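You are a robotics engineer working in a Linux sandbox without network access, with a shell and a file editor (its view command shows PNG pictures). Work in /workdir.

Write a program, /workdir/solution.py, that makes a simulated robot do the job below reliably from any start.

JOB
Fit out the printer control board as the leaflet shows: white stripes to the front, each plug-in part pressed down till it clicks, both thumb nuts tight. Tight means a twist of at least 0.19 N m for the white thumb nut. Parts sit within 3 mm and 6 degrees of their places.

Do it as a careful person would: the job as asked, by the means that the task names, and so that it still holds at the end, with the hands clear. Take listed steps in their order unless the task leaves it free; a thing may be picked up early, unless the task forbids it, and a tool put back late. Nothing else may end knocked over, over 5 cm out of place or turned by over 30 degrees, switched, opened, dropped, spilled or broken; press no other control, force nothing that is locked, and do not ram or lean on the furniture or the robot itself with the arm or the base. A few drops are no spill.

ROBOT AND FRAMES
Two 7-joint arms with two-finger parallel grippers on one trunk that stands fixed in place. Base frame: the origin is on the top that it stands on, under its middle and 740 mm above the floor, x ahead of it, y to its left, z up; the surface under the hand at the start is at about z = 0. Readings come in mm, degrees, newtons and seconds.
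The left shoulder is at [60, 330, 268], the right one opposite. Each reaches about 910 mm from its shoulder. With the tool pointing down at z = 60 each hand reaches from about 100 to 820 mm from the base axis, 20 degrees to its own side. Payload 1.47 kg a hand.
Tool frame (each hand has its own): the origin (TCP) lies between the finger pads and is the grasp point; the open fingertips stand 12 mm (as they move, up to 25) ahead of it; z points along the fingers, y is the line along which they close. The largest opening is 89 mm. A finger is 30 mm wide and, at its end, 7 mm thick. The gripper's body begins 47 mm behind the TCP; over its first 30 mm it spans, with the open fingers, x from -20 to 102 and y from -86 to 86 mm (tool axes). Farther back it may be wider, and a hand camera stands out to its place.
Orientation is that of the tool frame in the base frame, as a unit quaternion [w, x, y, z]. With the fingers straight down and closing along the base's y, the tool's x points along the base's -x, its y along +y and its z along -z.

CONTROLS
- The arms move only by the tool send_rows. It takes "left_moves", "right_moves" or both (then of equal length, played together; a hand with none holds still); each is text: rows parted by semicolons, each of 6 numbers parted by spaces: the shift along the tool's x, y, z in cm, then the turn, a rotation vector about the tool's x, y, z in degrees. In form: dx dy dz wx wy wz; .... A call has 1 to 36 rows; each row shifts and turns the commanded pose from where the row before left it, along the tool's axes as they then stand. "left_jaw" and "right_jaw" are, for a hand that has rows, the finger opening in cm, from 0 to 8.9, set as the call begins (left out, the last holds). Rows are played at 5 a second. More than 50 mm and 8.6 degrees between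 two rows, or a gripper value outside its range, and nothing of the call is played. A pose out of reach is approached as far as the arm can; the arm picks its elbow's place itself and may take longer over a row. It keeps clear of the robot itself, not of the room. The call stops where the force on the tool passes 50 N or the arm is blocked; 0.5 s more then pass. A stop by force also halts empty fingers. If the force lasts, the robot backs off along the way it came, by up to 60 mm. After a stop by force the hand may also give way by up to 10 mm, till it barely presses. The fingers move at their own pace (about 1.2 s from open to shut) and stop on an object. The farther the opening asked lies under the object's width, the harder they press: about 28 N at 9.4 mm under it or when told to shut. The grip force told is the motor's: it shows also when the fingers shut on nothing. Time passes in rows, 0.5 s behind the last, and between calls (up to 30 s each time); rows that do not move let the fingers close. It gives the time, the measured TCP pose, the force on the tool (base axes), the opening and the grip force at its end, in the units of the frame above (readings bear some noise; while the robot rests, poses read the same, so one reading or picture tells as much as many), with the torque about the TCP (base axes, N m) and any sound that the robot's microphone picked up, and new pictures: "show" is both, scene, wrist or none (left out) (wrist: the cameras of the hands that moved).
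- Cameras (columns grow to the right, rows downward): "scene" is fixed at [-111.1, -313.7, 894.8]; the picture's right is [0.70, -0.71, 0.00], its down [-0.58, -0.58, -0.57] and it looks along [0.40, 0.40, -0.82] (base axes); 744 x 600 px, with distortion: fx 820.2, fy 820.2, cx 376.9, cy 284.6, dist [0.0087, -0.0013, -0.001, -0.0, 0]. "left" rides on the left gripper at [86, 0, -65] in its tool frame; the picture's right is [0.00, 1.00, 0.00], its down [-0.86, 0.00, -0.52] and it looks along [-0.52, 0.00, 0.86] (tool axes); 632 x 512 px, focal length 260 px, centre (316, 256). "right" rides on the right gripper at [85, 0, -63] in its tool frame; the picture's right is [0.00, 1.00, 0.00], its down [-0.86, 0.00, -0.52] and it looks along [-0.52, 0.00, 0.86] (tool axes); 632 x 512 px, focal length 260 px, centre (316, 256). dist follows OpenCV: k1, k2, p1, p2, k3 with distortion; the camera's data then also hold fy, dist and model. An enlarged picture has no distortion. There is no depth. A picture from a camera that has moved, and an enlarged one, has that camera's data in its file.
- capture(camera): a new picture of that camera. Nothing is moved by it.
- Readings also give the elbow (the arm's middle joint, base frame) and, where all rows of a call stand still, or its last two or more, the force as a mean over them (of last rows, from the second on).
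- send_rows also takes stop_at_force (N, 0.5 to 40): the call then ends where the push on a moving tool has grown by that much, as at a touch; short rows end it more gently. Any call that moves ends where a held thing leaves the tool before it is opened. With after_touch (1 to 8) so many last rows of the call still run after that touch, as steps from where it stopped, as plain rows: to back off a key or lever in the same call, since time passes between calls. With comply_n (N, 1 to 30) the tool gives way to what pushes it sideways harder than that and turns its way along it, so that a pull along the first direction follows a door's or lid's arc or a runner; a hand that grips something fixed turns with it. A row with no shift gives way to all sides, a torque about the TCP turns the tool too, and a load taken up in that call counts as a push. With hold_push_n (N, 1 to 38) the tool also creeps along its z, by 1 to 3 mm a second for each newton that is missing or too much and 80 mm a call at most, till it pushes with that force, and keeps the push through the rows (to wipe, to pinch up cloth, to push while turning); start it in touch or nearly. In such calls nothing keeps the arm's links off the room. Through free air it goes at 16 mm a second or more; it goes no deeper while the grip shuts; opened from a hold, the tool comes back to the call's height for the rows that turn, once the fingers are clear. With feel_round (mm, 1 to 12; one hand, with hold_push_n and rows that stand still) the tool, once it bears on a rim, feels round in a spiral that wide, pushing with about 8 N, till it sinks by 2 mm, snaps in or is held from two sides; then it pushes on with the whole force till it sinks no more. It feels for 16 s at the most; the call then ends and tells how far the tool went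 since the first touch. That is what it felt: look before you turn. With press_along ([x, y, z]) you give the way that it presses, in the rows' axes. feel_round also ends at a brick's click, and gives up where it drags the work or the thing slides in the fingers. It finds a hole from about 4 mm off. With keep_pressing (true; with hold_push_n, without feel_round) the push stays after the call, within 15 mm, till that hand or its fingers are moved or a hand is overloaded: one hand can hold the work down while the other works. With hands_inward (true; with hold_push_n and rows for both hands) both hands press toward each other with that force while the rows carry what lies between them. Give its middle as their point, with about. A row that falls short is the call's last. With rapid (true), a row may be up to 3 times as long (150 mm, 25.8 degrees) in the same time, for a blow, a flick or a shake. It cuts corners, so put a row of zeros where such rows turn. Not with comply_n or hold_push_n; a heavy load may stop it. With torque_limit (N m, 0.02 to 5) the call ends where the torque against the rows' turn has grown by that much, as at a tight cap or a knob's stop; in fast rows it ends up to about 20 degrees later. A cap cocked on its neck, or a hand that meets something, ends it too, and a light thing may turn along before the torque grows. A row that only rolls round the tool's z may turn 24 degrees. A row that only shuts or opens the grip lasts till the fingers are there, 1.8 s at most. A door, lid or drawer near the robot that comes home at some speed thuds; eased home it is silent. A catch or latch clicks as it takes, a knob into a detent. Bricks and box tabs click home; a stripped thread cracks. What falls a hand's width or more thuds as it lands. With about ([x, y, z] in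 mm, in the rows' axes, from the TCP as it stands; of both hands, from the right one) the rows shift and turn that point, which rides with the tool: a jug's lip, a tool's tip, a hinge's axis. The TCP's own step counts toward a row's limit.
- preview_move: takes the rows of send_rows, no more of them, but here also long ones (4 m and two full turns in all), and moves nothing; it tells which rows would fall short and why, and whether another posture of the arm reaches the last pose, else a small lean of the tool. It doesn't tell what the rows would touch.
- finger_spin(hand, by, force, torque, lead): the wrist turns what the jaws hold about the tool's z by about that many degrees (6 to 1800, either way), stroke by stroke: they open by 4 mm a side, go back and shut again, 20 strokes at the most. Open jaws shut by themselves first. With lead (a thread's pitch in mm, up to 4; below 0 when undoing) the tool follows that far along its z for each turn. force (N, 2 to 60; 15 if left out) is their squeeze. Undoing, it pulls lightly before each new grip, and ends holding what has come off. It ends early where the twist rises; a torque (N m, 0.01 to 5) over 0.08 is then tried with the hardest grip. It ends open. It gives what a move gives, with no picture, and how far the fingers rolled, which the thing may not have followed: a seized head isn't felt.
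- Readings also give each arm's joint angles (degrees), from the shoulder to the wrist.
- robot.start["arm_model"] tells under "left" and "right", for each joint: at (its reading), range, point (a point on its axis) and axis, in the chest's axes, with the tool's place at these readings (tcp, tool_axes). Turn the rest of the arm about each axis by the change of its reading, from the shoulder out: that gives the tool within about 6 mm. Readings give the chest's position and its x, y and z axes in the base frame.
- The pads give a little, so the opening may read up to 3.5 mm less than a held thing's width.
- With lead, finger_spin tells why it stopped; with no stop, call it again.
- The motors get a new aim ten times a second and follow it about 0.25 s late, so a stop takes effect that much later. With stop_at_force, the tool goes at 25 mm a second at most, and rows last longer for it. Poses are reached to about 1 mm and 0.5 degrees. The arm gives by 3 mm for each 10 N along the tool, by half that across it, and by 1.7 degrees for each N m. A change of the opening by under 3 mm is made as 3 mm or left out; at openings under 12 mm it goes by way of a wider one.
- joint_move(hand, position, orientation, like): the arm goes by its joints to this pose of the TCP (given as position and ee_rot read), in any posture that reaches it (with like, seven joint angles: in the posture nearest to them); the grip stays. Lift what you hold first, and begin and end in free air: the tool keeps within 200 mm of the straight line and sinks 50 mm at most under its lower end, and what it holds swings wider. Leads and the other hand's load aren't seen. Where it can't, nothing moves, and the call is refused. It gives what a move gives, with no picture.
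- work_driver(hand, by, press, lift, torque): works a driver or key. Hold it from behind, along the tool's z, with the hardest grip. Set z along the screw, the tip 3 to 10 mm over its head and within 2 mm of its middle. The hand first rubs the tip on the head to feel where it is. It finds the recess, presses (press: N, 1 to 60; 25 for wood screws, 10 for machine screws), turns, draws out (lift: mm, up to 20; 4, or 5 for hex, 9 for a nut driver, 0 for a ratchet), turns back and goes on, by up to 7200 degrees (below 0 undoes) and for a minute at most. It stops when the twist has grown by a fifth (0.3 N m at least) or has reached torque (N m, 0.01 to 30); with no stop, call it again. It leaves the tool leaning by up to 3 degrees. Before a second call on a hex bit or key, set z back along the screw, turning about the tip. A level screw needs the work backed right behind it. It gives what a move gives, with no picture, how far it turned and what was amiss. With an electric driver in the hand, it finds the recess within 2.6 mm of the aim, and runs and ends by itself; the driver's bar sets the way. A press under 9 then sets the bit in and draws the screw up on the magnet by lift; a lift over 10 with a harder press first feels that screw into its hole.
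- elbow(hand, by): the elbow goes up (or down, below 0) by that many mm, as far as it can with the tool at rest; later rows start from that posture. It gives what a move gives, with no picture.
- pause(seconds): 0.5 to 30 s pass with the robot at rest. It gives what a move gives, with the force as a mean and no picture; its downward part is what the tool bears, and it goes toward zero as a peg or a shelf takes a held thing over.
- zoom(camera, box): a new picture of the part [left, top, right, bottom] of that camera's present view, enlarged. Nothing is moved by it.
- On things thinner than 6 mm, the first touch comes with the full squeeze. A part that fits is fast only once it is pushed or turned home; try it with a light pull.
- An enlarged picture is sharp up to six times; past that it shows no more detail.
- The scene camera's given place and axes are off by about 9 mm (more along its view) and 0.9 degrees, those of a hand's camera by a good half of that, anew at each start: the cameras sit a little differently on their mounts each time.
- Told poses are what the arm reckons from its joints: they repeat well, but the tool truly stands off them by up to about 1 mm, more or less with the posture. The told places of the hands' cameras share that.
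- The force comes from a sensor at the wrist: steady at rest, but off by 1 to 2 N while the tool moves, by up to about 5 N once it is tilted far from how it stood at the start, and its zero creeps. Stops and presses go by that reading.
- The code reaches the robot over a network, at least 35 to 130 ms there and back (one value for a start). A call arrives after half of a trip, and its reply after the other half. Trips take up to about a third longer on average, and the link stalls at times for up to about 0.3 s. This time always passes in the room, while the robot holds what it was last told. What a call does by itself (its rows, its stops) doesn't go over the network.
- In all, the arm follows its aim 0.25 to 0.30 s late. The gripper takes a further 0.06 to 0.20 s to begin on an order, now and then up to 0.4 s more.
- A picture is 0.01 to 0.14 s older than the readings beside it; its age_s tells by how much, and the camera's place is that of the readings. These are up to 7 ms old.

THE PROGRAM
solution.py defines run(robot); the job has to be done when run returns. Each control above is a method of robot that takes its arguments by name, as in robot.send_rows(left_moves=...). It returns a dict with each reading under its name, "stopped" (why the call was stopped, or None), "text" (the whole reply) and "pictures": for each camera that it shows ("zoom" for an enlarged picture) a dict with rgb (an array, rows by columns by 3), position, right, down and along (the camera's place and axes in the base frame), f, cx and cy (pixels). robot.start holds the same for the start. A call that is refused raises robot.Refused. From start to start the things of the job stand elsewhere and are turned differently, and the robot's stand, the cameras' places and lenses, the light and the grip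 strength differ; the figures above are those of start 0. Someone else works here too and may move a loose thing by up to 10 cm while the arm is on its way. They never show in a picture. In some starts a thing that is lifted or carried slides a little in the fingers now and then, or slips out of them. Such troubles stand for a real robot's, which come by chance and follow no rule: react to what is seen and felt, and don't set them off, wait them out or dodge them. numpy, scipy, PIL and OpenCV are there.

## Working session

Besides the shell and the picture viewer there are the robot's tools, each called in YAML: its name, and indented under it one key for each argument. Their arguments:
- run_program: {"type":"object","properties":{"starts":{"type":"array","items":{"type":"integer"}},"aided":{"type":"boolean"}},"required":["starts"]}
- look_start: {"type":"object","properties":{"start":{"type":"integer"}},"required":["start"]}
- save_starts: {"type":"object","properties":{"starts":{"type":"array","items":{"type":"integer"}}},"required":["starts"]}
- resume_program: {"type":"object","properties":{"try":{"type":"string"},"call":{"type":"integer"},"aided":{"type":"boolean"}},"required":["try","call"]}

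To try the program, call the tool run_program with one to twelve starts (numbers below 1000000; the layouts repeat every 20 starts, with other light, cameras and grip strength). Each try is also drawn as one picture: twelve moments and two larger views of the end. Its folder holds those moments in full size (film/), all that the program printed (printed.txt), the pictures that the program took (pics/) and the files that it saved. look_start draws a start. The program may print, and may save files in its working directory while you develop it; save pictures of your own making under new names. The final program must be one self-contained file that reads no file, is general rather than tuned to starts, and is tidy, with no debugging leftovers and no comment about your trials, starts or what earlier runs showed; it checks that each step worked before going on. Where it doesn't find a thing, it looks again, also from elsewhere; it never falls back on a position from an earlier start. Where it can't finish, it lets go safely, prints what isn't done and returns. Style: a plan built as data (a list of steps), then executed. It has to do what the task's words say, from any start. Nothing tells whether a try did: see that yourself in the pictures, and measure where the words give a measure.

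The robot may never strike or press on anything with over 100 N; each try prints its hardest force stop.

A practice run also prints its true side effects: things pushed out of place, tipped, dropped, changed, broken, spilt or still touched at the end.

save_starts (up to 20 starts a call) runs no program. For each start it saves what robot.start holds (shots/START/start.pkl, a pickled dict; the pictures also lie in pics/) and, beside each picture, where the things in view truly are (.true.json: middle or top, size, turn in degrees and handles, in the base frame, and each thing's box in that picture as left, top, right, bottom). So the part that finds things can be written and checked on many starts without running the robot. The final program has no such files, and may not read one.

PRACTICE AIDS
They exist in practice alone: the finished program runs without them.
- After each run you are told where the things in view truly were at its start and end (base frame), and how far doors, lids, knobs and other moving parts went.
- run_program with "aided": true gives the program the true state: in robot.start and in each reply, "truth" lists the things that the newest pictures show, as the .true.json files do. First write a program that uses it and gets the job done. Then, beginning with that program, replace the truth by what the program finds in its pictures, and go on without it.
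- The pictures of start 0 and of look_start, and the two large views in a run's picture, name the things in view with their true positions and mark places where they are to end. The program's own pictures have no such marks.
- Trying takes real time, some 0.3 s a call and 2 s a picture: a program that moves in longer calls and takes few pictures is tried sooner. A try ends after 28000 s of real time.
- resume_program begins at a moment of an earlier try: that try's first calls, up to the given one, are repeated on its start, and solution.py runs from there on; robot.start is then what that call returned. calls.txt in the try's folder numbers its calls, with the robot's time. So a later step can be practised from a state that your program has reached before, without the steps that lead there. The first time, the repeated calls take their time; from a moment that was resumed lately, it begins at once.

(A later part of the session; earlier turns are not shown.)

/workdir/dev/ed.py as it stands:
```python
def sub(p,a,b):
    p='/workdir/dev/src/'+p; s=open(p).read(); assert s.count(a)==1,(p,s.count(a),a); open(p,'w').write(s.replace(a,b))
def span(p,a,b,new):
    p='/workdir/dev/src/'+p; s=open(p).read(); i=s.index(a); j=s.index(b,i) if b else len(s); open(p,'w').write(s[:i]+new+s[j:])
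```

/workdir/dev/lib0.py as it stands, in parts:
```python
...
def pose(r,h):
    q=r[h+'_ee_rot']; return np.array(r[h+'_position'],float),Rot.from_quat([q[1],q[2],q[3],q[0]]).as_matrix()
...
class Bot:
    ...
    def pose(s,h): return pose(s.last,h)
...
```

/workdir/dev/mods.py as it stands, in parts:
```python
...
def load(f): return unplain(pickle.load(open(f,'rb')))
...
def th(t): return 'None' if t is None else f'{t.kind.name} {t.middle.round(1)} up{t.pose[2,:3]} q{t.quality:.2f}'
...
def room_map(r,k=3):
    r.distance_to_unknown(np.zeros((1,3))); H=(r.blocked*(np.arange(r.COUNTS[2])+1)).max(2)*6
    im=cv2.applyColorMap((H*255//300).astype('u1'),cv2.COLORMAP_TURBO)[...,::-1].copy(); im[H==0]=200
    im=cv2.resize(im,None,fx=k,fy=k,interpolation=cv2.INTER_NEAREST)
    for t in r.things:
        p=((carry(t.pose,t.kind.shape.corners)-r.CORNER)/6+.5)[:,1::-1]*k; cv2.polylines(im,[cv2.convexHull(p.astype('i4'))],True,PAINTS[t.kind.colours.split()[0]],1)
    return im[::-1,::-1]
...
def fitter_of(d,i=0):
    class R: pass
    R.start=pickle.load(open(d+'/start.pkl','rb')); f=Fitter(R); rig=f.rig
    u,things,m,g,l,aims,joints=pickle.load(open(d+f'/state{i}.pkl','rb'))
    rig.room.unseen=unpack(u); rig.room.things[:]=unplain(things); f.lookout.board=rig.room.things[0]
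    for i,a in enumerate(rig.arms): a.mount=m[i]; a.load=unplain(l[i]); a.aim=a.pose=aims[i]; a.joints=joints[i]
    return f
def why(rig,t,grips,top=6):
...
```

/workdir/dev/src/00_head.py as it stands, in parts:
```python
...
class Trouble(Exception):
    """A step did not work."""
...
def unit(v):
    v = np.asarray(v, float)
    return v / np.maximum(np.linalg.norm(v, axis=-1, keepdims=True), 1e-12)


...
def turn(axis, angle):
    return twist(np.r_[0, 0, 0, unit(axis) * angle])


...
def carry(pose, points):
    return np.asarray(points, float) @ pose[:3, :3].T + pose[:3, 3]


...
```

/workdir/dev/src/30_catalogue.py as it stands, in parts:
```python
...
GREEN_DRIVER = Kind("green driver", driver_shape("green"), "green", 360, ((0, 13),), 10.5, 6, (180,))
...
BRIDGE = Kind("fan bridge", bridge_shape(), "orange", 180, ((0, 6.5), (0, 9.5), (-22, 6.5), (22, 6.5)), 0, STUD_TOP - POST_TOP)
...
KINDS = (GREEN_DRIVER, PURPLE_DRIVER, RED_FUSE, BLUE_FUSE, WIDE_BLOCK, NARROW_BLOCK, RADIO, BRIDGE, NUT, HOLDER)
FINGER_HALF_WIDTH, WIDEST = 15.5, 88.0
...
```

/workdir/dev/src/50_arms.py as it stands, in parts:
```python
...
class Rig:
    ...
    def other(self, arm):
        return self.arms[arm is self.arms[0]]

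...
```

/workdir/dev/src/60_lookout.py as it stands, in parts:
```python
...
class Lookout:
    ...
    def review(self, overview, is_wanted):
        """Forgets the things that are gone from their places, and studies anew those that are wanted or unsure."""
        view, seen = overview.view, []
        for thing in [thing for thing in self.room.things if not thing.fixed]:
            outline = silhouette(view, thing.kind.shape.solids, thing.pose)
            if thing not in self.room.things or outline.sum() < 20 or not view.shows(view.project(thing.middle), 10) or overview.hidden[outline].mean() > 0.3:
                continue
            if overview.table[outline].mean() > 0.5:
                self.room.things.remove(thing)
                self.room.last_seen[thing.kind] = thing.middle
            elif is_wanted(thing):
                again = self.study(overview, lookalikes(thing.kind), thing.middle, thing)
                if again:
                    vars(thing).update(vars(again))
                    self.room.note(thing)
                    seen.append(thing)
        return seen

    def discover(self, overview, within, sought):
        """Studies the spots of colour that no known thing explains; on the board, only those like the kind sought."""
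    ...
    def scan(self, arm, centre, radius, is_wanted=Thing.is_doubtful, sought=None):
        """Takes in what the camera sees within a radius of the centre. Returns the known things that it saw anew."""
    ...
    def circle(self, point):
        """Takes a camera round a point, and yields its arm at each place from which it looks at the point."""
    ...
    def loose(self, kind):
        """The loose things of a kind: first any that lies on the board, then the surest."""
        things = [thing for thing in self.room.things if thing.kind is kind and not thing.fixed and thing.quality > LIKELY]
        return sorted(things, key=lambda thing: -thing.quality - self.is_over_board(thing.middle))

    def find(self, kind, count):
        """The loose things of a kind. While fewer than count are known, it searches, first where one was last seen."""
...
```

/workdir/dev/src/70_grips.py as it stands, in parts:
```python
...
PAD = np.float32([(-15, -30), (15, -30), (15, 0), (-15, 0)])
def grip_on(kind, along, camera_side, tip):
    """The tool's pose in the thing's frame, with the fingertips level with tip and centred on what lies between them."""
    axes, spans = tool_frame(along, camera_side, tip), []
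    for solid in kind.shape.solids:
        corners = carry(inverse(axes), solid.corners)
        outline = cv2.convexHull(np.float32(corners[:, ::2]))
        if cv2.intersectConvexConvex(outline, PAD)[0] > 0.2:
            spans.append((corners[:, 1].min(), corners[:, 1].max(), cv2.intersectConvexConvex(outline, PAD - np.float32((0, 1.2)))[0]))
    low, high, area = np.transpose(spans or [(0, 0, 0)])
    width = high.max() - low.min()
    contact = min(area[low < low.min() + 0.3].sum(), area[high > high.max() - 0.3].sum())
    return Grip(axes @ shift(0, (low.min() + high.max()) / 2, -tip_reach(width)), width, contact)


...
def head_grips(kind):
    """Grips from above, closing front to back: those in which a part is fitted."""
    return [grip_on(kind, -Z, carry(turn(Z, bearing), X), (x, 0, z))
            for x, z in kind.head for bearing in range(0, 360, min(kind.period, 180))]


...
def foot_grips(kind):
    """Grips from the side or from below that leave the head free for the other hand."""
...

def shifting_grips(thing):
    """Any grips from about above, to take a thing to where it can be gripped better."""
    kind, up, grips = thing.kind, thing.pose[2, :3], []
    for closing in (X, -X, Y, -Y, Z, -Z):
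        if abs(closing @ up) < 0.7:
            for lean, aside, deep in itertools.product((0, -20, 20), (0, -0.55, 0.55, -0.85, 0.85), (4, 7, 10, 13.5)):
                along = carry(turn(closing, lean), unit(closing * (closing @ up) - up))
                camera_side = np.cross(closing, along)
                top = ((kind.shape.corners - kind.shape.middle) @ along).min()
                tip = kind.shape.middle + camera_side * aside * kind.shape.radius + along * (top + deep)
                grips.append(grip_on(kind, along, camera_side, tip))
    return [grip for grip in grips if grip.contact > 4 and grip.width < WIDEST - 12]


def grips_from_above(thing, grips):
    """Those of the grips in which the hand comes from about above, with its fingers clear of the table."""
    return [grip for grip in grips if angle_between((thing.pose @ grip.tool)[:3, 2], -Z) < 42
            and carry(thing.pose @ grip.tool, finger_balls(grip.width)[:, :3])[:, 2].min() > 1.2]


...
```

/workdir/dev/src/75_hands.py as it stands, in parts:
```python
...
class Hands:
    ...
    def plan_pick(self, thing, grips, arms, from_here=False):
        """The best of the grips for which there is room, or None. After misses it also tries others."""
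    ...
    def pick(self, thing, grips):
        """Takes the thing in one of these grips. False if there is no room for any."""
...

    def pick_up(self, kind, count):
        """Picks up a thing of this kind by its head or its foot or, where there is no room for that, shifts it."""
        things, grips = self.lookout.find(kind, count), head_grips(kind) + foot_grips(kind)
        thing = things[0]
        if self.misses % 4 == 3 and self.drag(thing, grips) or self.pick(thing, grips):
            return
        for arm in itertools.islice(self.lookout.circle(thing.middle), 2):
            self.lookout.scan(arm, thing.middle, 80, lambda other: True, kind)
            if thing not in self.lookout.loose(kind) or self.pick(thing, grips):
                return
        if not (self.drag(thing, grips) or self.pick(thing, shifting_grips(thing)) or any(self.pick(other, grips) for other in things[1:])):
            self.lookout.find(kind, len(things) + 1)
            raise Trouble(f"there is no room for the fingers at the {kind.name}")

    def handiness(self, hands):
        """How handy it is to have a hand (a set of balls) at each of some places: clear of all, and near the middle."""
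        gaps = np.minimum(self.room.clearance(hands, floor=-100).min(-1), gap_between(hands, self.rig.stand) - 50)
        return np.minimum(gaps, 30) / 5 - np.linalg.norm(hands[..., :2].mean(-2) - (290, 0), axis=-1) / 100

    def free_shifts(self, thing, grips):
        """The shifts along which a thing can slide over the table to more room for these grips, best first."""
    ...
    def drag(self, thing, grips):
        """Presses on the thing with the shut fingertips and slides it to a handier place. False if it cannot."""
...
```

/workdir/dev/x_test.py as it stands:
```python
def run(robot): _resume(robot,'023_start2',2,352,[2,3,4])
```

```bash
cd /workdir && cat dev/src/30_catalogue.py; cat dev/tr.sh dev/res.sh dev/lg.sh dev/ed.py
```

```text
# ---------------------------------------------------------------- the kit and the fingers

PCB_TOP, SOCKET_TOP, POST_TOP, BRIDGE_TOP, STUD_TOP = 12.4, 20.7, 45.7, 50.5, 62.7
DRIVER_SOCKETS = {name: (28 * (i - 2), 20) for i, name in enumerate(("X", "Y", "Z", "E0", "E1"))}
FUSE_SOCKETS = {"10 A": (-63, -27), "15 A": (-34, -27)}
TERMINAL_SOCKETS = {"POWER": (-3, -27), "BED": (24, -27)}
RADIO_SOCKET = (60, -27)
STUDS = {"left stud": (-90, 20), "right stud": (90, 20)}
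FRONT_FACE = frame(np.c_[X, Z, -Y])


def pin_socket(x, y, width, depth, rows_apart, slot, stripe, stripe_y):
    slots = [box(x + side * rows_apart / 2, y, 1.7, slot, SOCKET_TOP, SOCKET_TOP + 0.02, "shade") for side in (-1, 1)]
    return [box(x, y, width, depth, PCB_TOP, SOCKET_TOP, "black", 0.3), *slots,
            box(x, y + stripe_y, stripe, 2.67, PCB_TOP, PCB_TOP + 0.02, "white")]


def board_shape():
    solids = [box(0, 0, 203.4, 111.5, 0, 10.4, "slate", 1), box(0, 0, 160, 100, 10.4, PCB_TOP, "pcb")]
    for x, y in DRIVER_SOCKETS.values():
        solids += pin_socket(x, y, 17.9, 23.4, 12.7, 19.2, 14.2, -14.3)
    solids += pin_socket(*RADIO_SOCKET, 25.55, 28.4, 20.32, 24.3, 24.2, -18.3)
    for x, y in FUSE_SOCKETS.values():
        solids += [box(x, y, 21.5, 8, PCB_TOP, SOCKET_TOP, "black", 0.3),
                   box(x, y, 15.25, 1.72, SOCKET_TOP, SOCKET_TOP + 0.02, "shade")]
    for (x, y), width in zip(TERMINAL_SOCKETS.values(), (25.5, 15.4)):
        solids.append(box(x, y, width, 12.45, PCB_TOP, SOCKET_TOP + 0.1, "green", 0.3))
    for x, y in STUDS.values():
        solids += [disc(x, y, 15.9, 10.4, POST_TOP, "slate", 0.5), disc(x, y, 6, POST_TOP, STUD_TOP, "pale", 0.5, sides=12),
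                   box(np.sign(x) * 111, 0, 20, 22, 0, 5, "slate", traced=False)]
    solids += [box(x, -6.5, 6.93, 6.93, PCB_TOP, PCB_TOP + 1.7, "black") for x in (-66.5, -41.5, -16.5, 8.5)]
    solids += [disc(x, 44, 5.6, PCB_TOP, PCB_TOP + 6, "pale", traced=False, sides=8) for x in (-42, -14, 14, 42)]
    return Shape(solids)


def headers(rows_apart, pins):
    solids = []
    for x in (-rows_apart / 2, rows_apart / 2):
        solids.append(box(x, 0, 2.56, 2.54 * pins, 6, 8.5, "black", 0.26))
        solids += [box(x, 2.54 * (i - (pins - 1) / 2), 0.87, 0.87, 0, 6, "gold") for i in range(pins)]
    return solids


def driver_shape(paint):
    return Shape(headers(12.7, 8) + [box(0, 0, 15.3, 20.2, 8.5, 10.1, paint, 0.2),
                                     box(0, 2.23, 10.3, 13.3, 10.1, 22.4, paint),
                                     box(0, -8.17, 14.5, 3.3, 10.1, 10.13, "white")])


def radio_shape():
    return Shape(headers(20.32, 10) + [box(0, 0, 22.8, 25.3, 8.5, 10.1, "navy", 0.2),
                                       box(0, 2.5, 15.9, 17.9, 10.1, 14.2, "navy", traced=False),
                                       box(0, 2.5, 15.7, 17.7, 14.2, 14.3, "pale"),
                                       box(0, -10.7, 22.2, 3.4, 10.1, 10.13, "white")])


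def fuse_shape(paint):
    return Shape([box(0, 0, 19, 5.2, 6.4, 18.95, paint, 0.65)] + [box(x, 0, 5, 0.9, 0, 6.4, "pale") for x in (-4.7, 4.7)])


def terminal_shape(width):
    poles = round(width / 5.5)
    solids = [box(0, 0, width, 12.45, 8.2, 23.1, "green", 0.6), wedge(0, 0, width - 1.7, width - 6.2, 7.7, 0, 8.2, "green", 0.6)]
    for x in 5.08 * (np.arange(poles) - (poles - 1) / 2):
        solids += [disc(x, 0, 3.6, 23.1, 23.3, "pale", traced=False, sides=8), box(x, -6.23, 3.4, 0.02, 11.8, 17, "black")]
    return Shape(solids)


def bridge_shape():
    fans = [prism(rounded(39.8, 39.8, 2.7) + (x, 0), 4.8, 14.8, "black", 0.3) for x in (-24, 24)]
    holes = [disc(x, 0, 7.35, 4.8, 4.82, "table", sides=12) for x in (-90, 90)]
    return Shape([prism(rounded(202, 44, 9.7), 0, 4.8, "orange", 0.3)] + fans + holes)


def nut_shape():
    lobe = [(11.6, -3.2), (13.8, -0.57), (13.8, 0.57), (11.6, 3.2)]
    solids = [disc(0, 0, 17.8, 0, 4.8, "pale", sides=12), disc(0, 0, 10.45, 14.55, 14.8, "brass", sides=16),
              disc(0, 0, 6.7, 14.8, 14.82, "black", traced=False, sides=12),
              disc(0, 0, 6.7, -0.02, 0, "black", traced=False, sides=12)]
    for z0, z1, paint in ((4.8, 14.5, "pale"), (14.5, 14.55, "white")):
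        solids.append(disc(0, 0, 24, z0, z1, paint, traced=False, sides=12))
        solids += [moved(turn(Z, angle), prism(lobe, z0, z1, paint)) for angle in range(15, 360, 30)]
    return Shape(solids)


def holder_shape():
    return Shape([box(0, 0, 148, 40, 0, 10.45, "pale"), box(0, 0, 148, 40, 10.45, 10.5, "white")])


@dataclass(eq=False)
class Kind:
    """A kind of thing. Heights are on its own z.

    colours: those by which it is spotted.
    period: the turn after which it is the same. twins: turns after which it only looks much the same.
    head: the places (x, z) for the fingertips of the hand that fits it, best first.
    waist: the height up to which the hand that picks it up may cover it, so that its head stays free.
    depth: how far it goes into or onto its seat.
    """
    name: str
    shape: Shape
    colours: str
    period: int = 360
    head: tuple = ()
    waist: float = 0.0
    depth: float = 0.0
    twins: tuple = ()


BOARD = Kind("board", board_shape(), "red")
GREEN_DRIVER = Kind("green driver", driver_shape("green"), "green", 360, ((0, 13),), 10.5, 6, (180,))
PURPLE_DRIVER = Kind("purple driver", driver_shape("purple"), "purple", 360, ((0, 13),), 10.5, 6, (180,))
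RED_FUSE = Kind("red fuse", fuse_shape("red"), "red", 180, ((0, 13),), 10.5, 6.4)
BLUE_FUSE = Kind("blue fuse", fuse_shape("blue"), "blue", 180, ((0, 13),), 10.5, 6.4)
WIDE_BLOCK = Kind("wide terminal block", terminal_shape(22), "green", 360, ((0, 15.5),), 13, 8.2, (180,))
NARROW_BLOCK = Kind("narrow terminal block", terminal_shape(11.9), "green", 360, ((3.5, 15.5),), 13, 8.2, (90, 180, 270))
RADIO = Kind("radio module", radio_shape(), "blue white", 360, ((0, 7.2), (0, 11)), 8.5, 6, (180,))
BRIDGE = Kind("fan bridge", bridge_shape(), "orange", 180, ((0, 6.5), (0, 9.5), (-22, 6.5), (22, 6.5)), 0, STUD_TOP - POST_TOP)
NUT = Kind("thumb nut", nut_shape(), "white", 30, ((0, 6.5), (0, 9)), 4, 5.2)
HOLDER = Kind("plug holder", holder_shape(), "white", 180)
KINDS = (GREEN_DRIVER, PURPLE_DRIVER, RED_FUSE, BLUE_FUSE, WIDE_BLOCK, NARROW_BLOCK, RADIO, BRIDGE, NUT, HOLDER)

FINGER_HALF_WIDTH, WIDEST = 15.5, 88.0


def tip_reach(opening):
    """How far the fingertips stand ahead of the TCP."""
    return np.sqrt(55 ** 2 - (min(opening, WIDEST) / 2 - 9) ** 2) - 29.6


def both_fingers(opening):
    """Each finger's frame in the tool's: its origin at the tip, on the pad, and y outward."""
    return [turn(Z, side) @ shift(0, opening / 2, tip_reach(opening)) for side in (0, 180)]


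@functools.lru_cache(64)
def fingers_shape(opening):
    layers = (prism(rounded(30, 40, 3) + (0, 21.3), 0, 2, "black"), prism(rounded(32, 42, 5) + (0, 20.8), 2, 6.9, "black", 0.3),
              box(0, 37.5, 16, 50, 6.9, 13.85, "black", 0.3), box(0, 60, 30, 56, 1, 28, "black", traced=False))
    return Shape(moved(finger @ inverse(FRONT_FACE), layer) for finger in both_fingers(opening) for layer in layers)


def finger_balls(opening):
    """Small balls (x, y, z, radius) that trace the skin of both fingers."""
    skin = [*itertools.product(np.linspace(-14.5, 14.5, 7), (1, 6), (-1, -5, -10, -17, -26)),
            *itertools.product((-7, 0, 7), (10, 13), (-13, -19, -27))]
    points = np.concatenate([carry(finger, skin) for finger in both_fingers(opening)])
    return np.c_[points, np.ones(len(points))]


def hand_balls(opening):
    """Balls that cover the hand behind its fingers."""
    half, tip = opening / 2, tip_reach(opening)
    sides = [(0, half + 10, tip - 42, 17), (0, half + 29, tip - 62, 16), (0, half / 2 + 35, -68, 20),
             (0, 28, -65, 28), (0, 22, -100, 36)]
    middle = [(0, 0, -65, 28), (0, 0, -135, 48), (0, 0, -175, 45), (-46, 0, -97, 26), (92, 0, -75, 26),
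              (66, 0, -103, 20), (0, 0, -215, 50), (0, 0, -260, 55)]
    return np.r_[sides, np.multiply(sides, (1, -1, 1, 1)), middle]
#!/bin/bash
# tr.sh NNN : troubles etc. for all starts of a run
for d in runs/$1*; do echo "## $d $(grep ===== $d/log.txt | tail -1)"; awk '/=====/{s=$4} /TROUBLE|REFUSED|CRASH|slid|put down|felt|POSTURE_|thud|crack|force on the tool passed|blocked/{print "s" s, $0}' $d/log.txt | sed 's/np.float64//g; s/  */ /g; s/\[ /[/g; s/ \]/]/g; s/reply send_rows None | //' | cut -c1-${2:-150}; done
#!/bin/bash
# res.sh NNN_startS STEP [only-list]  -> builds a resuming solution, prints the call number
c=$(grep -m1 "===== $2 " runs/$1/log.txt | sed 's/^\[\([0-9]*\) .*/\1/')
echo "def run(robot): _resume(robot,'$1',$2,$c,${3:-None})" > dev/x_test.py
python3 dev/build.py dev/x_debug.py dev/x_test.py; echo "try $1 call $c"
#!/bin/bash
# lg.sh [run-dir] [from-pattern] [width]
d=${1:-$(ls -d runs/* | tail -1)}; [ -d "$d" ] || d=$(ls -d runs/$1* | head -1); echo $d
sed -n "/${2:-.}/,\$p" $d/log.txt | sed 's/np.float64//g; s/  */ /g; s/\[ /[/g; s/ \]/]/g; s/reply send_rows None | //' | cut -c1-${3:-190}
def sub(p,a,b):
    p='/workdir/dev/src/'+p; s=open(p).read(); assert s.count(a)==1,(p,s.count(a),a); open(p,'w').write(s.replace(a,b))
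def span(p,a,b,new):
    p='/workdir/dev/src/'+p; s=open(p).read(); i=s.index(a); j=s.index(b,i) if b else len(s); open(p,'w').write(s[:i]+new+s[j:])
```

```bash
cd /workdir && for s in 1 3; do echo "## $s"; grep -n -B6 -A6 "proper hold" runs/023_start$s/log.txt | sed 's/np.float64//g; s/  */ /g' | cut -c1-200 | head -30; done; cat dev/show.py | head -30; cat dev/mods.py
```

```text
## 1
69-[126 165s] rec 063 3 [376. 197.] -> green driver [374.6 196.7 8.5] up[ 1. -0.06 0.04] q0.56
70-[126 165s] rec 064 1 [376. 197.] -> green driver [374.6 196.6 8.4] up[ 1. -0.06 0.03] q0.72
71-[127 165s] rec 065 1 [356. 194.] -> thumb nut [346.7 189.7 13.5] up[0.5 0.87 0. ] q0.20
72-[128 165s] rec 066 1 [365. 160.] -> thumb nut [363.5 169.5 26. ] up[0.49 0.85 0.18] q0.20
73-[128 165s] pick right [ 28.26 2.23 26.21 130.24 0. -124.25] [13.3 22.1] 6
74-[131 181s] closed 20.4 [ 0.5 -0.3 0.1] [ 0.29 -0.17 0.1 0.04 -0.11 -0.19]
75:[132 182s] TROUBLE the fingers did not get a proper hold of the green driver
76-[140 192s] rec 067 3 [228. 25.] -> green driver [228.4 23.5 7.3] up[ 0.98 0. -0.2 ] q0.83
77-[140 192s] pick right [ 18.14 0. -5. 127.28 0. -127.28] [20.3 34.2] 6
78-[143 199s] closed 20.4 [ 0.6 -0.5 0.7] [-0.05 -0.7 0.27 -0.17 0.06 -0.06]
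79-[145 201s] twins [((0.79), 766), ((0.72), 681)]
80-[145 201s] load 068 [ 0.11 -0. 0.17 -0. -0.02 -0. ] [0.07] 0.79
81-[145 201s] meet 0.3 [ 291.13 -131.13 99.97] [-0.25 0.43 -0.87] 3.0 0
## 3
71-[117 139s] POSTURE [ 33.8 -1. 30.7 146.5 -18.3 28.5 67.7] [ 53.89 -0.86 10.53 146.39 -18.81 28.65 68.19]
72-[119 139s] rec 064 3 [251. 31.] -> green driver [253.1 31.9 7.3] up[ 0.98 -0. -0.2 ] q0.64
73-[119 139s] rec 065 1 [251. 31.] -> green driver [253.1 31.9 7.3] up[ 0.98 -0. -0.2 ] q0.63
74-[120 139s] rec 066 1 [311. 37.] -> plug holder [258.8 -24.8 5.3] up[-0. 0. 1.] q0.03
75-[120 139s] pick right [ 18.14 0. -5. 127.28 0. -127.28] [20.3 34.2] 6
76-[123 153s] closed 0.0 [0.2 0. 0.2] [ 0. 0.02 0.69 0.06 -0.05 -0.11]
77:[124 154s] TROUBLE the fingers did not get a proper hold of the green driver
78-[132 166s] rec 067 3 [497. 279.] -> green driver [497.4 279.3 7.3] up[ 0.98 -0. -0.2 ] q0.76
79-[132 166s] pick left [ 22.86 0. -11.04 109.58 -0. -142.8 ] [20.3 11. ] 6
80-[135 173s] closed 20.4 [0.1 0.3 0.5] [ 0.04 0.28 -0.19 -0.14 -0.02 0.04]
81-[137 174s] twins [((0.87), 705), ((0.8), 661)]
82-[137 174s] load 068 [-0.17 -0. 0.04 0. 0.3 0. ] [-0.2] 0.87
83-[137 174s] meet 2.2 [164.51 -7.26 143.26] [ 0.44 -0.31 -0.85] 3.4 1
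--
345-[750 1065s] rec 175 3 [476. 59.] -> fan bridge [476.3 59.4 7.4] up[0. 0. 1.] q0.80
346-[754 1069s] rec 176 3 [476. 59.] -> fan bridge [476.6 59.5 7.4] up[0. 0. 1.] q0.82
347-[761 1079s] rec 177 3 [477. 60.] -> fan bridge [476.7 59.8 7.4] up[0. 0. 1.] q0.76
348-[765 1084s] rec 178 3 [477. 60.] -> fan bridge [476.3 60.4 7.4] up[-0. -0. 1.] q0.75
349-[765 1084s] pick left [ 86.71 0. 27.64 180. 0. -0. ] [44. 29.3] 6
350-[768 1090s] closed 0.0 [-0.6 0.9 5.4] [ 0.39 0.72 -1.76 0.16 0.01 0.21]
351:[769 1092s] TROUBLE the fingers did not get a proper hold of the fan bridge
352-[781 1110s] rec 179 3 [476. 60.] -> fan bridge [476.5 59.3 7.4] up[ 0. -0. 1.] q0.50
353-[781 1110s] rec 180 1 [476. 60.] -> fan bridge [493. 62.1 7.4] up[-0. 0. 1.] q0.81
354-[788 1122s] rec 181 2 [493. 62.] -> fan bridge [492.7 61.6 7.4] up[-0. 0. 1.] q0.81
355-[793 1130s] rec 182 3 [493. 62.] -> fan bridge [493.6 62.5 7.4] up[-0. 0. 1.] q0.76
356-[798 1138s] TROUBLE the fan bridge does not lie where and as it did
357-[807 1151s] rec 183 3 [494. 62.] -> fan bridge [493.1 62.5 7.4] up[-0. 0. 1.] q0.76
--
380-[857 1244s] rec 205 3 [493. 62.] -> fan bridge [493.7 61.3 7.4] up[-0. 0. 1.] q0.78
381-[862 1251s] rec 206 3 [494. 61.] -> fan bridge [492.9 62.2 7.4] up[0. 0. 1.] q0.79
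"""show.py rundir n n n ... [-r redo] [-c crop]"""
import sys; sys.path.insert(0,'/workdir/dev')
from mods import *
a=sys.argv[1:]; redo='-r' in a; ims=[]; crop='-c' in a
for n in a:
    if n[0]=='-': continue
    if 'start' in n: d='runs/'+n; continue
    f=glob.glob(f'{d}/dump/{int(n):03d}_*')[0]; o=load(f)
    if 'sights' in f:
        cur={}
        for v,sh,pl,oth in o[0]:
            key=v.pose.tobytes()+v.centre.tobytes(); cur[key]=draw(v,sh,pl,[tuple(x) for x in oth],gamma=.8,im=cur.get(key))
        for im in cur.values(): cv2.putText(im,n,(4,20),0,.55,(255,255,0),2); ims.append(im)
        continue
    v=o[0]; t=o[1] if len(o)>1 else None; oth=[tuple(x) for x in o[2]] if len(o)>2 else []
    if redo and 'rec' in f: t=recognise([Shot(v,oth)]+[Shot(*x) for x in (o[6] if len(o)>6 else [])],o[3],o[4],*o[5])
    k=2 if crop else 1
    im=draw(v,t.kind.shape,inverse(v.pose)@t.pose,oth,k=k,gamma=.9) if t else cv2.resize((v.rgb*v.gains).clip(0,255).astype('u1'),None,fx=k,fy=k)
    if crop: im=im[256:768,316:948].copy()
    cv2.putText(im,f'{n} {th(t)}',(4,20),0,.55,(255,255,0),2); ims.append(im)
sheet(ims,min(len(ims),2 if len(ims)==4 else 3 if len(ims)<10 else 4),sc=1 if len(ims)<5 else .8 if len(ims)<10 else .7)
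import glob,os
_d=os.path.dirname(os.path.abspath(__file__))
for _f in sorted(glob.glob(_d+'/src/*.py')): exec(compile(open(_f).read(),_f,'exec'))
import pickle,time,json,sys
np.set_printoptions(precision=2,suppress=True,linewidth=200)
def draw(view,shape,placing,others=(),reach=.6,k=1,gamma=.7,im=None):
    if im is None:
        im=np.clip((view.rgb*view.gains/255.)**gamma*255,0,255).astype('u1'); im=cv2.resize(im,None,fx=k,fy=k,interpolation=cv2.INTER_CUBIC)
    o=outline_of(view,shape,placing,others)
    if len(o.points)>5:
        f,c=seek_edges(view,o,reach); e=np.abs(((f-o.pixels)*o.normals).sum(1))*o.scale
        for p,cc,ee,s in zip(o.pixels,c,e,o.scale):
            cv2.circle(im,tuple((((p+.5)*k-.5)*16).astype(int)),16,(0,255,255) if cc>0 and ee<.12+s else (255,255,0) if cc>0 else (255,0,255),-1,cv2.LINE_AA,4)
    return im
def sheet(ims,cols,name='view/a.png',sc=1):
    if sc!=1: ims=[cv2.resize(i,None,fx=sc,fy=sc,interpolation=cv2.INTER_AREA) for i in ims]
    h=max(i.shape[0] for i in ims); w=max(i.shape[1] for i in ims); M=np.zeros((h*((len(ims)+cols-1)//cols),w*cols,3),'u1')
    for n,i in enumerate(ims): M[n//cols*h:n//cols*h+i.shape[0],n%cols*w:n%cols*w+i.shape[1]]=i
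    cv2.imwrite(name,M[...,::-1])
def fit_dims(make,dims,free,sights,sigmas,reaches,values=None,dsig=1.0):
    """sights: (view, placing(values), others). Also fits the named dims."""
    sigmas=np.asarray(sigmas,float); n=len(sigmas); values=np.zeros(n) if values is None else values.copy(); dims=dict(dims); d0=np.array([dims[k] for k in free])
    for reach in reaches:
        shape=make(**dims); alt=[make(**{**dims,k:dims[k]+.01}) for k in free]; E=[];J=[];W=[];G=[]
        for view,placing,others in sights:
            T=placing(values); o=outline_of(view,shape,T,others)
            if len(o.points)<6: continue
            f,c=seek_edges(view,o,reach)
            er=lambda T,pts:((view.pixels(carry(T,pts))-f)*o.normals).sum(1)*o.scale
            e=er(T,o.points); cols=[]
            for s in np.eye(n)*.01:
                T2=placing(values+s); cols.append(er(T2,o.points)-e if np.abs(T2-T).max()>0 else 0*e)
            cols+=[er(T,a.edge_points(o.edges,o.shares,o.outward))-e for a in alt]
            E.append(e);J.append(np.array(cols).T/.01);W.append(c*min(1,200/len(c)));G.append(o.scale)
        E,J,W,G=map(np.concatenate,(E,J,W,G)); sg=np.r_[sigmas,np.full(len(free),dsig)]; cur=np.r_[values,np.array([dims[k] for k in free])-d0]; step=0*cur
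        for cut in (1.5,1.2,1,.8,.6,.6,.6):
            w=np.clip(1-((E+J@step)/np.maximum(cut*reach,1.2*G))**2,0,1)**2*W/(.06+.3*G+.1*reach)**2
            N=J.T@(J*w[:,None])+np.diag(sg**-2.); step=-np.linalg.solve(N,J.T@(w*E)+cur/sg**2)
        values+=step[:n]
        for k,s in zip(free,step[n:]): dims[k]+=s
    r=E+J@step; sd=np.sqrt(np.diag(np.linalg.inv(N)))[n:]
    print('support',np.mean((np.abs(r)<.12+G)&(W>0)).round(2),'med',np.median(np.abs(r[W>0])).round(3))
    print(', '.join(f'{k}={dims[k]:.2f}'+(f'(±{s:.2f})' if s>.06 else '') for k,s in zip(free,sd)))
    return dims,values
KN={k.name:k for k in (*KINDS,BOARD)}
def unplain(o):
    if isinstance(o,tuple):
        if o[0]=='View':
            v=View(dict(rgb=cv2.imdecode(o[1],1),f=o[2],cx=o[3][0]+.5,cy=o[3][1]+.5),o[4],inverse(o[4])@o[5],o[6] if len(o)>6 else 1.25); return v
        if o[0]=='Kind': return KN[o[1]]
        if o[0]=='Thing': return Thing(KN[o[1]],o[2],o[3],fixed=o[4])
        if o[0]=='ShapeOf': return KN[o[1]].shape
        if o[0]=='Shape':
            sol=[Solid(*s) for s in o[1]]
            if len(o)<3: sol=[s._replace(paint=s.paint+(s.paint>=7)) for s in sol]
            return Shape(sol)
    if isinstance(o,list): return [unplain(x) for x in o]
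    if isinstance(o,dict): return {k:unplain(v) for k,v in o.items()}
    return o
def load(f): return unplain(pickle.load(open(f,'rb')))
def truth(s):
    T={}
    for c in ('scene','left','right'):
        for t in json.load(open(f'/workdir/shots/{s%20}/pics/000_{c}.true.json'))['things']: T[(t['name'],tuple(t['centre']))]=t
    return list(T.values())
def th(t): return 'None' if t is None else f'{t.kind.name} {t.middle.round(1)} up{t.pose[2,:3]} q{t.quality:.2f}'
def unpack(u): return (np.unpackbits(u).reshape(-1,220,48)>0)[-125:].copy()
def room_of(d,i=0):
    u,things,m,*_=pickle.load(open(d+f'/state{i}.pkl','rb')); r=Room(); r.unseen=unpack(u); r.things=unplain(things); return r,m
def room_map(r,k=3):
    r.distance_to_unknown(np.zeros((1,3))); H=(r.blocked*(np.arange(r.COUNTS[2])+1)).max(2)*6
    im=cv2.applyColorMap((H*255//300).astype('u1'),cv2.COLORMAP_TURBO)[...,::-1].copy(); im[H==0]=200
    im=cv2.resize(im,None,fx=k,fy=k,interpolation=cv2.INTER_NEAREST)
    for t in r.things:
        p=((carry(t.pose,t.kind.shape.corners)-r.CORNER)/6+.5)[:,1::-1]*k; cv2.polylines(im,[cv2.convexHull(p.astype('i4'))],True,PAINTS[t.kind.colours.split()[0]],1)
    return im[::-1,::-1]
def log(*a): print(*a)
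def dump(*a): return ''
def fitter_of(d,i=0):
    class R: pass
    R.start=pickle.load(open(d+'/start.pkl','rb')); f=Fitter(R); rig=f.rig
    u,things,m,g,l,aims,joints=pickle.load(open(d+f'/state{i}.pkl','rb'))
    rig.room.unseen=unpack(u); rig.room.things[:]=unplain(things); f.lookout.board=rig.room.things[0]
    for i,a in enumerate(rig.arms): a.mount=m[i]; a.load=unplain(l[i]); a.aim=a.pose=aims[i]; a.joints=joints[i]
    return f
def why(rig,t,grips,top=6):
    r=rig.room; n=0; print(th(t))
    rows=[]
    for g in grips:
        tool=t.pose@g.tool; lean=angle_between(tool[:3,2],-Z)
        if lean<42: rows.append((max(finger_room(r,tool,g.width,gap,[t]) for gap in (6,3)),lean,g,tool))
    for f,lean,g,tool in sorted(rows,key=lambda x:-x[0])[:top]:
        print(' ',round(lean),carry(g.tool,(0,0,25.4)),'contact',round(g.contact),'fingers',round(f,1),'hand',[float(r.clearance(placed_balls((tool@shift(0,0,-h))[None],hand_balls(g.width+12))).min().round()) for h in (0,60)],
          [[round(float(a.cost),1) for a in rig.approaches(arm,[[tool@shift(0,0,-60),tool]],0,g.width+12,rig.other(arm).column)] for arm in rig.arms])
```

```bash
cd /workdir && python3 dev/show.py 023_start1 63 64 023_start3 64 65; grep -n "rec .*\[25[0-9]\. *3" runs/023_start3/log.txt | cut -c1-160 | head; grep -n "rec .*\[37[0-9]\. *19" runs/023_start1/log.txt | cut -c1-160| head -8; python3 - <<'E'
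import json
for s in (1,3):
    T={}
    for c in ('scene','left','right'):
        for t in json.load(open(f'/workdir/shots/{s}/pics/000_{c}.true.json'))['things']: T[(t['name'],tuple(t['centre']))]=t
    print(s,[(k,v.get('size'),v.get('turn')) for k,v in T.items() if 'green' in k[0] and 'driver' in k[0]])
E
```

```text
19:[51 56s]   rec 013 2 [250.  33.] -> green driver [250.9  33.6   7.3] up[-0.98  0.   -0.2 ] q0.55
20:[51 56s]   rec 014 1 [250.  33.] -> green driver [250.5  31.5  11.7] up[ 0.25 -0.95 -0.18] q0.70
39:[76 91s]   rec 033 2 [250.  31.] -> green driver [251.5  31.5   7.3] up[ 0.98  0.   -0.2 ] q0.74
72:[119 139s]   rec 064 3 [251.  31.] -> green driver [253.1  31.9   7.3] up[ 0.98 -0.   -0.2 ] q0.64
73:[119 139s]   rec 065 1 [251.  31.] -> green driver [253.1  31.9   7.3] up[ 0.98 -0.   -0.2 ] q0.63
15:[47 47s]   rec 010 1 [370. 204.] -> green driver [373.  197.2   9.1] up[0.99 0.14 0.02] q0.44
27:[63 76s]   rec 022 2 [374. 197.] -> green driver [373.  197.8   8.5] up[ 1.   -0.06  0.06] q0.80
64:[112 134s]   rec 058 3 [373. 198.] -> green driver [373.8 198.2   8.5] up[ 1.   -0.06  0.06] q0.83
65:[117 144s]   rec 059 3 [374. 198.] -> green driver [375.2 196.4   8.4] up[ 1.   -0.05  0.04] q0.64
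66:[117 144s]   rec 060 1 [374. 198.] -> green driver [375.3 196.3   8.4] up[ 1.   -0.06  0.04] q0.46
67:[121 152s]   rec 061 3 [375. 196.] -> green driver [375.6 197.3   8.5] up[ 1.   -0.06  0.05] q0.59
68:[121 152s]   rec 062 1 [375. 196.] -> green driver [375.7 197.3   8.4] up[ 1.   -0.06  0.04] q0.53
69:[126 165s]   rec 063 3 [376. 197.] -> green driver [374.6 196.7   8.5] up[ 1.   -0.06  0.04] q0.56
1 [(('green motor driver', (243.0, 157.0, 7.0)), [15.0, 20.0, 22.0], None), (('green motor driver', (374.0, 198.0, 9.0)), [15.0, 20.0, 22.0], None), (('green motor driver', (228.0, 24.0, 7.0)), [15.0, 20.0, 22.0], None)]
3 [(('green motor driver', (252.0, 32.0, 7.0)), [15.0, 20.0, 22.0], None), (('green motor driver', (498.0, 280.0, 7.0)), [15.0, 20.0, 22.0], None), (('green motor driver', (249.0, 246.0, 7.0)), [15.0, 20.0, 22.0], None)]
```

View /workdir/view/a.png

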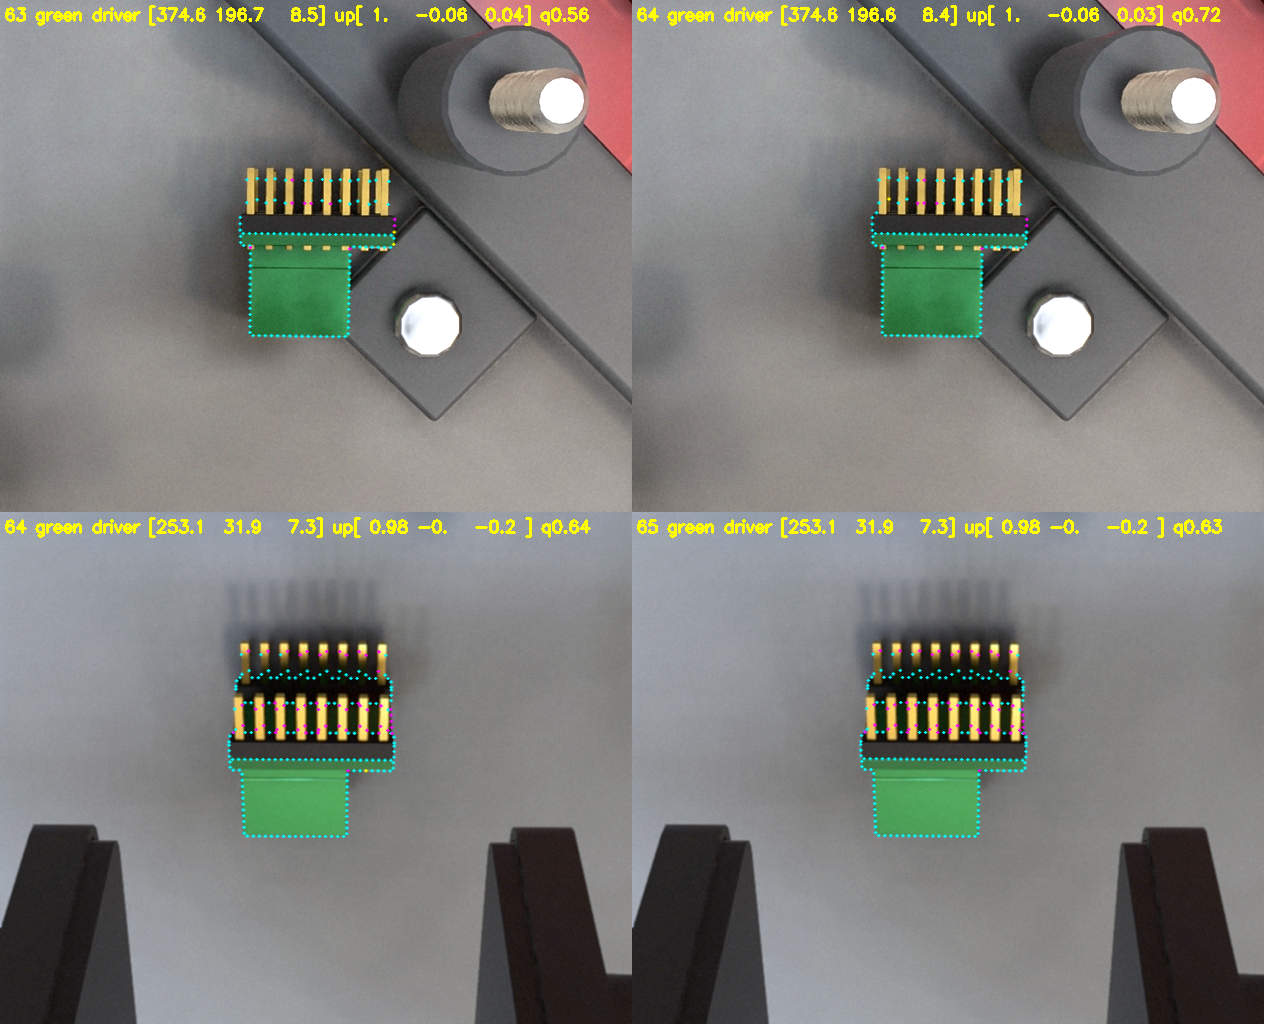

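```bash
cd /workdir && python3 - <<'E'
import sys; sys.path.insert(0,'dev')
from ed import *
sub('70_grips.py','''        if cv2.intersectConvexConvex(outline, PAD)[0] > 0.2:
''','''        if cv2.intersectConvexConvex(outline, PAD * np.float32((1.045, 1)) + np.float32((0, 0.7)))[0] > 0.2:
''')
span('70_grips.py','def shifting_grips','def grips_from_above','''def shifting_grips(thing, askew=(0,)):
    """Any grips from about above, to take a thing to where it can be gripped better. Askew, they may square it up."""
    kind, up, grips = thing.kind, thing.pose[2, :3], []
    for axis, angle in itertools.product((X, -X, Y, -Y, Z, -Z), askew):
        closing = carry(turn(up, angle), axis)
        if abs(closing @ up) < 0.7:
            for lean, aside, deep in itertools.product((0, -20, 20, -36, 36), (0, -0.55, 0.55, -0.85, 0.85), (4, 7, 10, 13.5)):
                along = carry(turn(closing, lean), unit(closing * (closing @ up) - up))
                camera_side = np.cross(closing, along)
                top = ((kind.shape.corners - kind.shape.middle) @ along).min()
                tip = kind.shape.middle + camera_side * aside * kind.shape.radius + along * (top + deep)
                grips.append(grip_on(kind, along, camera_side, tip))
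    return [grip for grip in grips if grip.contact > 4 and grip.width < WIDEST - 12]


''')
span('75_hands.py','    def pick_up','    def handiness','''    def pick_up(self, kind, count):
        """Picks up a thing of this kind by its head or its foot or, where there is no room for that, shifts it."""
        things, grips = self.lookout.find(kind, count), head_grips(kind) + foot_grips(kind)
        thing = things[0]
        if self.misses % 4 == 3 and self.shift_away(thing, grips) or self.pick(thing, grips):
            return
        for arm in itertools.islice(self.lookout.circle(thing.middle), 2):
            self.lookout.scan(arm, thing.middle, 80, lambda other: True, kind)
            if thing not in self.lookout.loose(kind) or self.pick(thing, grips):
                return
        if not (self.shift_away(thing, grips) or any(self.pick(other, grips) for other in things[1:])):
            self.lookout.find(kind, len(things) + 1)
            raise Trouble(f"there is no room for the fingers at the {kind.name}")

    def shift_away(self, thing, grips):
        """Drags the thing to more room for these grips, or takes it in any other. False if neither can be done."""
        return (thing.kind is BRIDGE and self.drag(thing, grips) or self.pick(thing, shifting_grips(thing))
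                or self.pick(thing, shifting_grips(thing, (-36, -18, 18, 36))))

''')
sub('60_lookout.py','''                    seen.append(thing)
''','''                    seen.append(thing)
                elif len(thing.shots) < 2:
                    thing.quality *= 0.8
''')
E
cat > dev/t10.py <<'E'
import sys; sys.path.insert(0,'/workdir/dev')
from mods import *
for k in KINDS[:-1]: print(k.name,[(round(g.width,1),round(g.contact)) for g in head_grips(k)][::2],len(foot_grips(k)))
f=fitter_of('runs/023_start2',2)
for t in f.room.things:
    if t.kind is GREEN_DRIVER: print(th(t),t.fixed)
E
python3 dev/t10.py; sed -n 1,40p dev/t7.py; ls runs/023_start2 runs/025*
```

```text
green driver [(np.float64(13.3), 84)] 90
purple driver [(np.float64(13.3), 84)] 90
red fuse [(np.float64(5.2), 90)] 78
blue fuse [(np.float64(5.2), 90)] 78
wide terminal block [(np.float64(12.5), 141)] 144
narrow terminal block [(np.float64(12.5), 76)] 136
radio module [(np.float64(25.4), 37), (np.float64(17.9), 33)] 22
fan bridge [(np.float64(39.8), 155), (np.float64(39.8), 89), (np.float64(39.8), 213), (np.float64(39.8), 213)] 0
thumb nut [(np.float64(27.0), 85), (np.float64(27.0), 85), (np.float64(27.0), 85), (np.float64(27.0), 85), (np.float64(27.0), 85), (np.float64(27.0), 85), (np.float64(27.0), 54), (np.float64(27.0), 54), (np.float64(27.0), 54), (np.float64(27.0), 54), (np.float64(27.0), 54), (np.float64(27.0), 54)] 72
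green driver [460.8 -32.4   7.3] up[-0.98 -0.   -0.2 ] q0.48 False
green driver [325.2 -13.7  25.3] up[0. 0. 1.] q1.00 True
green driver [325.2 -42.5  25.5] up[-0. -0.  1.] q1.00 True
import sys; sys.path.insert(0,'/workdir/dev')
from mods import *
for d,i,k in (('023_start3',10,BRIDGE),('020_start8',0,BRIDGE),('020_start5',0,BRIDGE),('023_start2',2,GREEN_DRIVER)):
    f=fitter_of('runs/'+d,i); rig=f.rig; t=f.lookout.loose(k)[0]; t0=time.time()
    print(d,np.round(f.hands.free_shifts(t,head_grips(k)+foot_grips(k))[:5])[:,:2].tolist() if f.hands.free_shifts(t,head_grips(k)+foot_grips(k)) else None,time.time()-t0)
    try: f.hands.drag(t,head_grips(k)+foot_grips(k))
    except AttributeError: pass
    print(time.time()-t0)
runs/023_start2:
calls.txt
dump
film
film.png
log.txt
pics
printed.txt
solution.py
start.pkl
state0.pkl
state1.pkl
state2.pkl

runs/025_start2:
calls.txt
dump
film
film.png
log.txt
pics
printed.txt
solution.py
start.pkl
state2.pkl
```

```bash
cd /workdir && cat > dev/t10.py <<'E'
import sys; sys.path.insert(0,'/workdir/dev')
from mods import *
f=fitter_of('runs/023_start2',2); t=f.lookout.loose(GREEN_DRIVER)[0]
for ask in ((0,),(-36,-18,18,36)):
    t0=time.time(); g=shifting_grips(t,ask); t1=time.time(); p=f.hands.plan_pick(t,g,f.rig.arms); print(len(g),round(t1-t0,1),round(time.time()-t1,1),p and (p.approach.cost,p.grip[1:],p.gap,(t.pose@p.grip.tool)[:3,1:3].T))
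    why(f.rig,t,g,5)
cv2.imwrite('view/a.png',room_map(f.room,5)[...,::-1])
E
python3 dev/t10.py | sed 's/np.float64//g'
```

```text
212 0.3 1.1 None
green driver [460.8 -32.4   7.3] up[-0.98 -0.   -0.2 ] q0.48
  38 [-6.9  11.88 11.2 ] contact 5 fingers 0.8 hand [-71.0, -71.0] [[], []]
  38 [-6.9  11.88 11.2 ] contact 5 fingers 0.8 hand [-71.0, -71.0] [[], []]
  38 [-4.06  7.98 11.2 ] contact 6 fingers 0.8 hand [-74.0, -73.0] [[], []]
  38 [-4.06  7.98 11.2 ] contact 6 fingers 0.8 hand [-74.0, -73.0] [[], []]
  11 [-0.61 -0.   11.2 ] contact 6 fingers -0.7 hand [-7.0, 14.0] [[], []]
346 1.3 2.4 None
green driver [460.8 -32.4   7.3] up[-0.98 -0.   -0.2 ] q0.48
  23 [-11.43   4.67  11.84] contact 5 fingers 6.7 hand [-51.0, -43.0] [[], []]
  23 [-11.43   4.67  11.84] contact 5 fingers 6.7 hand [-62.0, -70.0] [[], []]
  23 [-7.46 -1.7   7.17] contact 6 fingers 4.8 hand [-59.0, -51.0] [[], []]
  23 [-7.46 -1.7   7.17] contact 6 fingers 4.8 hand [-71.0, -78.0] [[], []]
  36 [-6.8  -5.08  0.36] contact 5 fingers -0.7 hand [13.0, 48.0] [[4.1], [2.0]]
```

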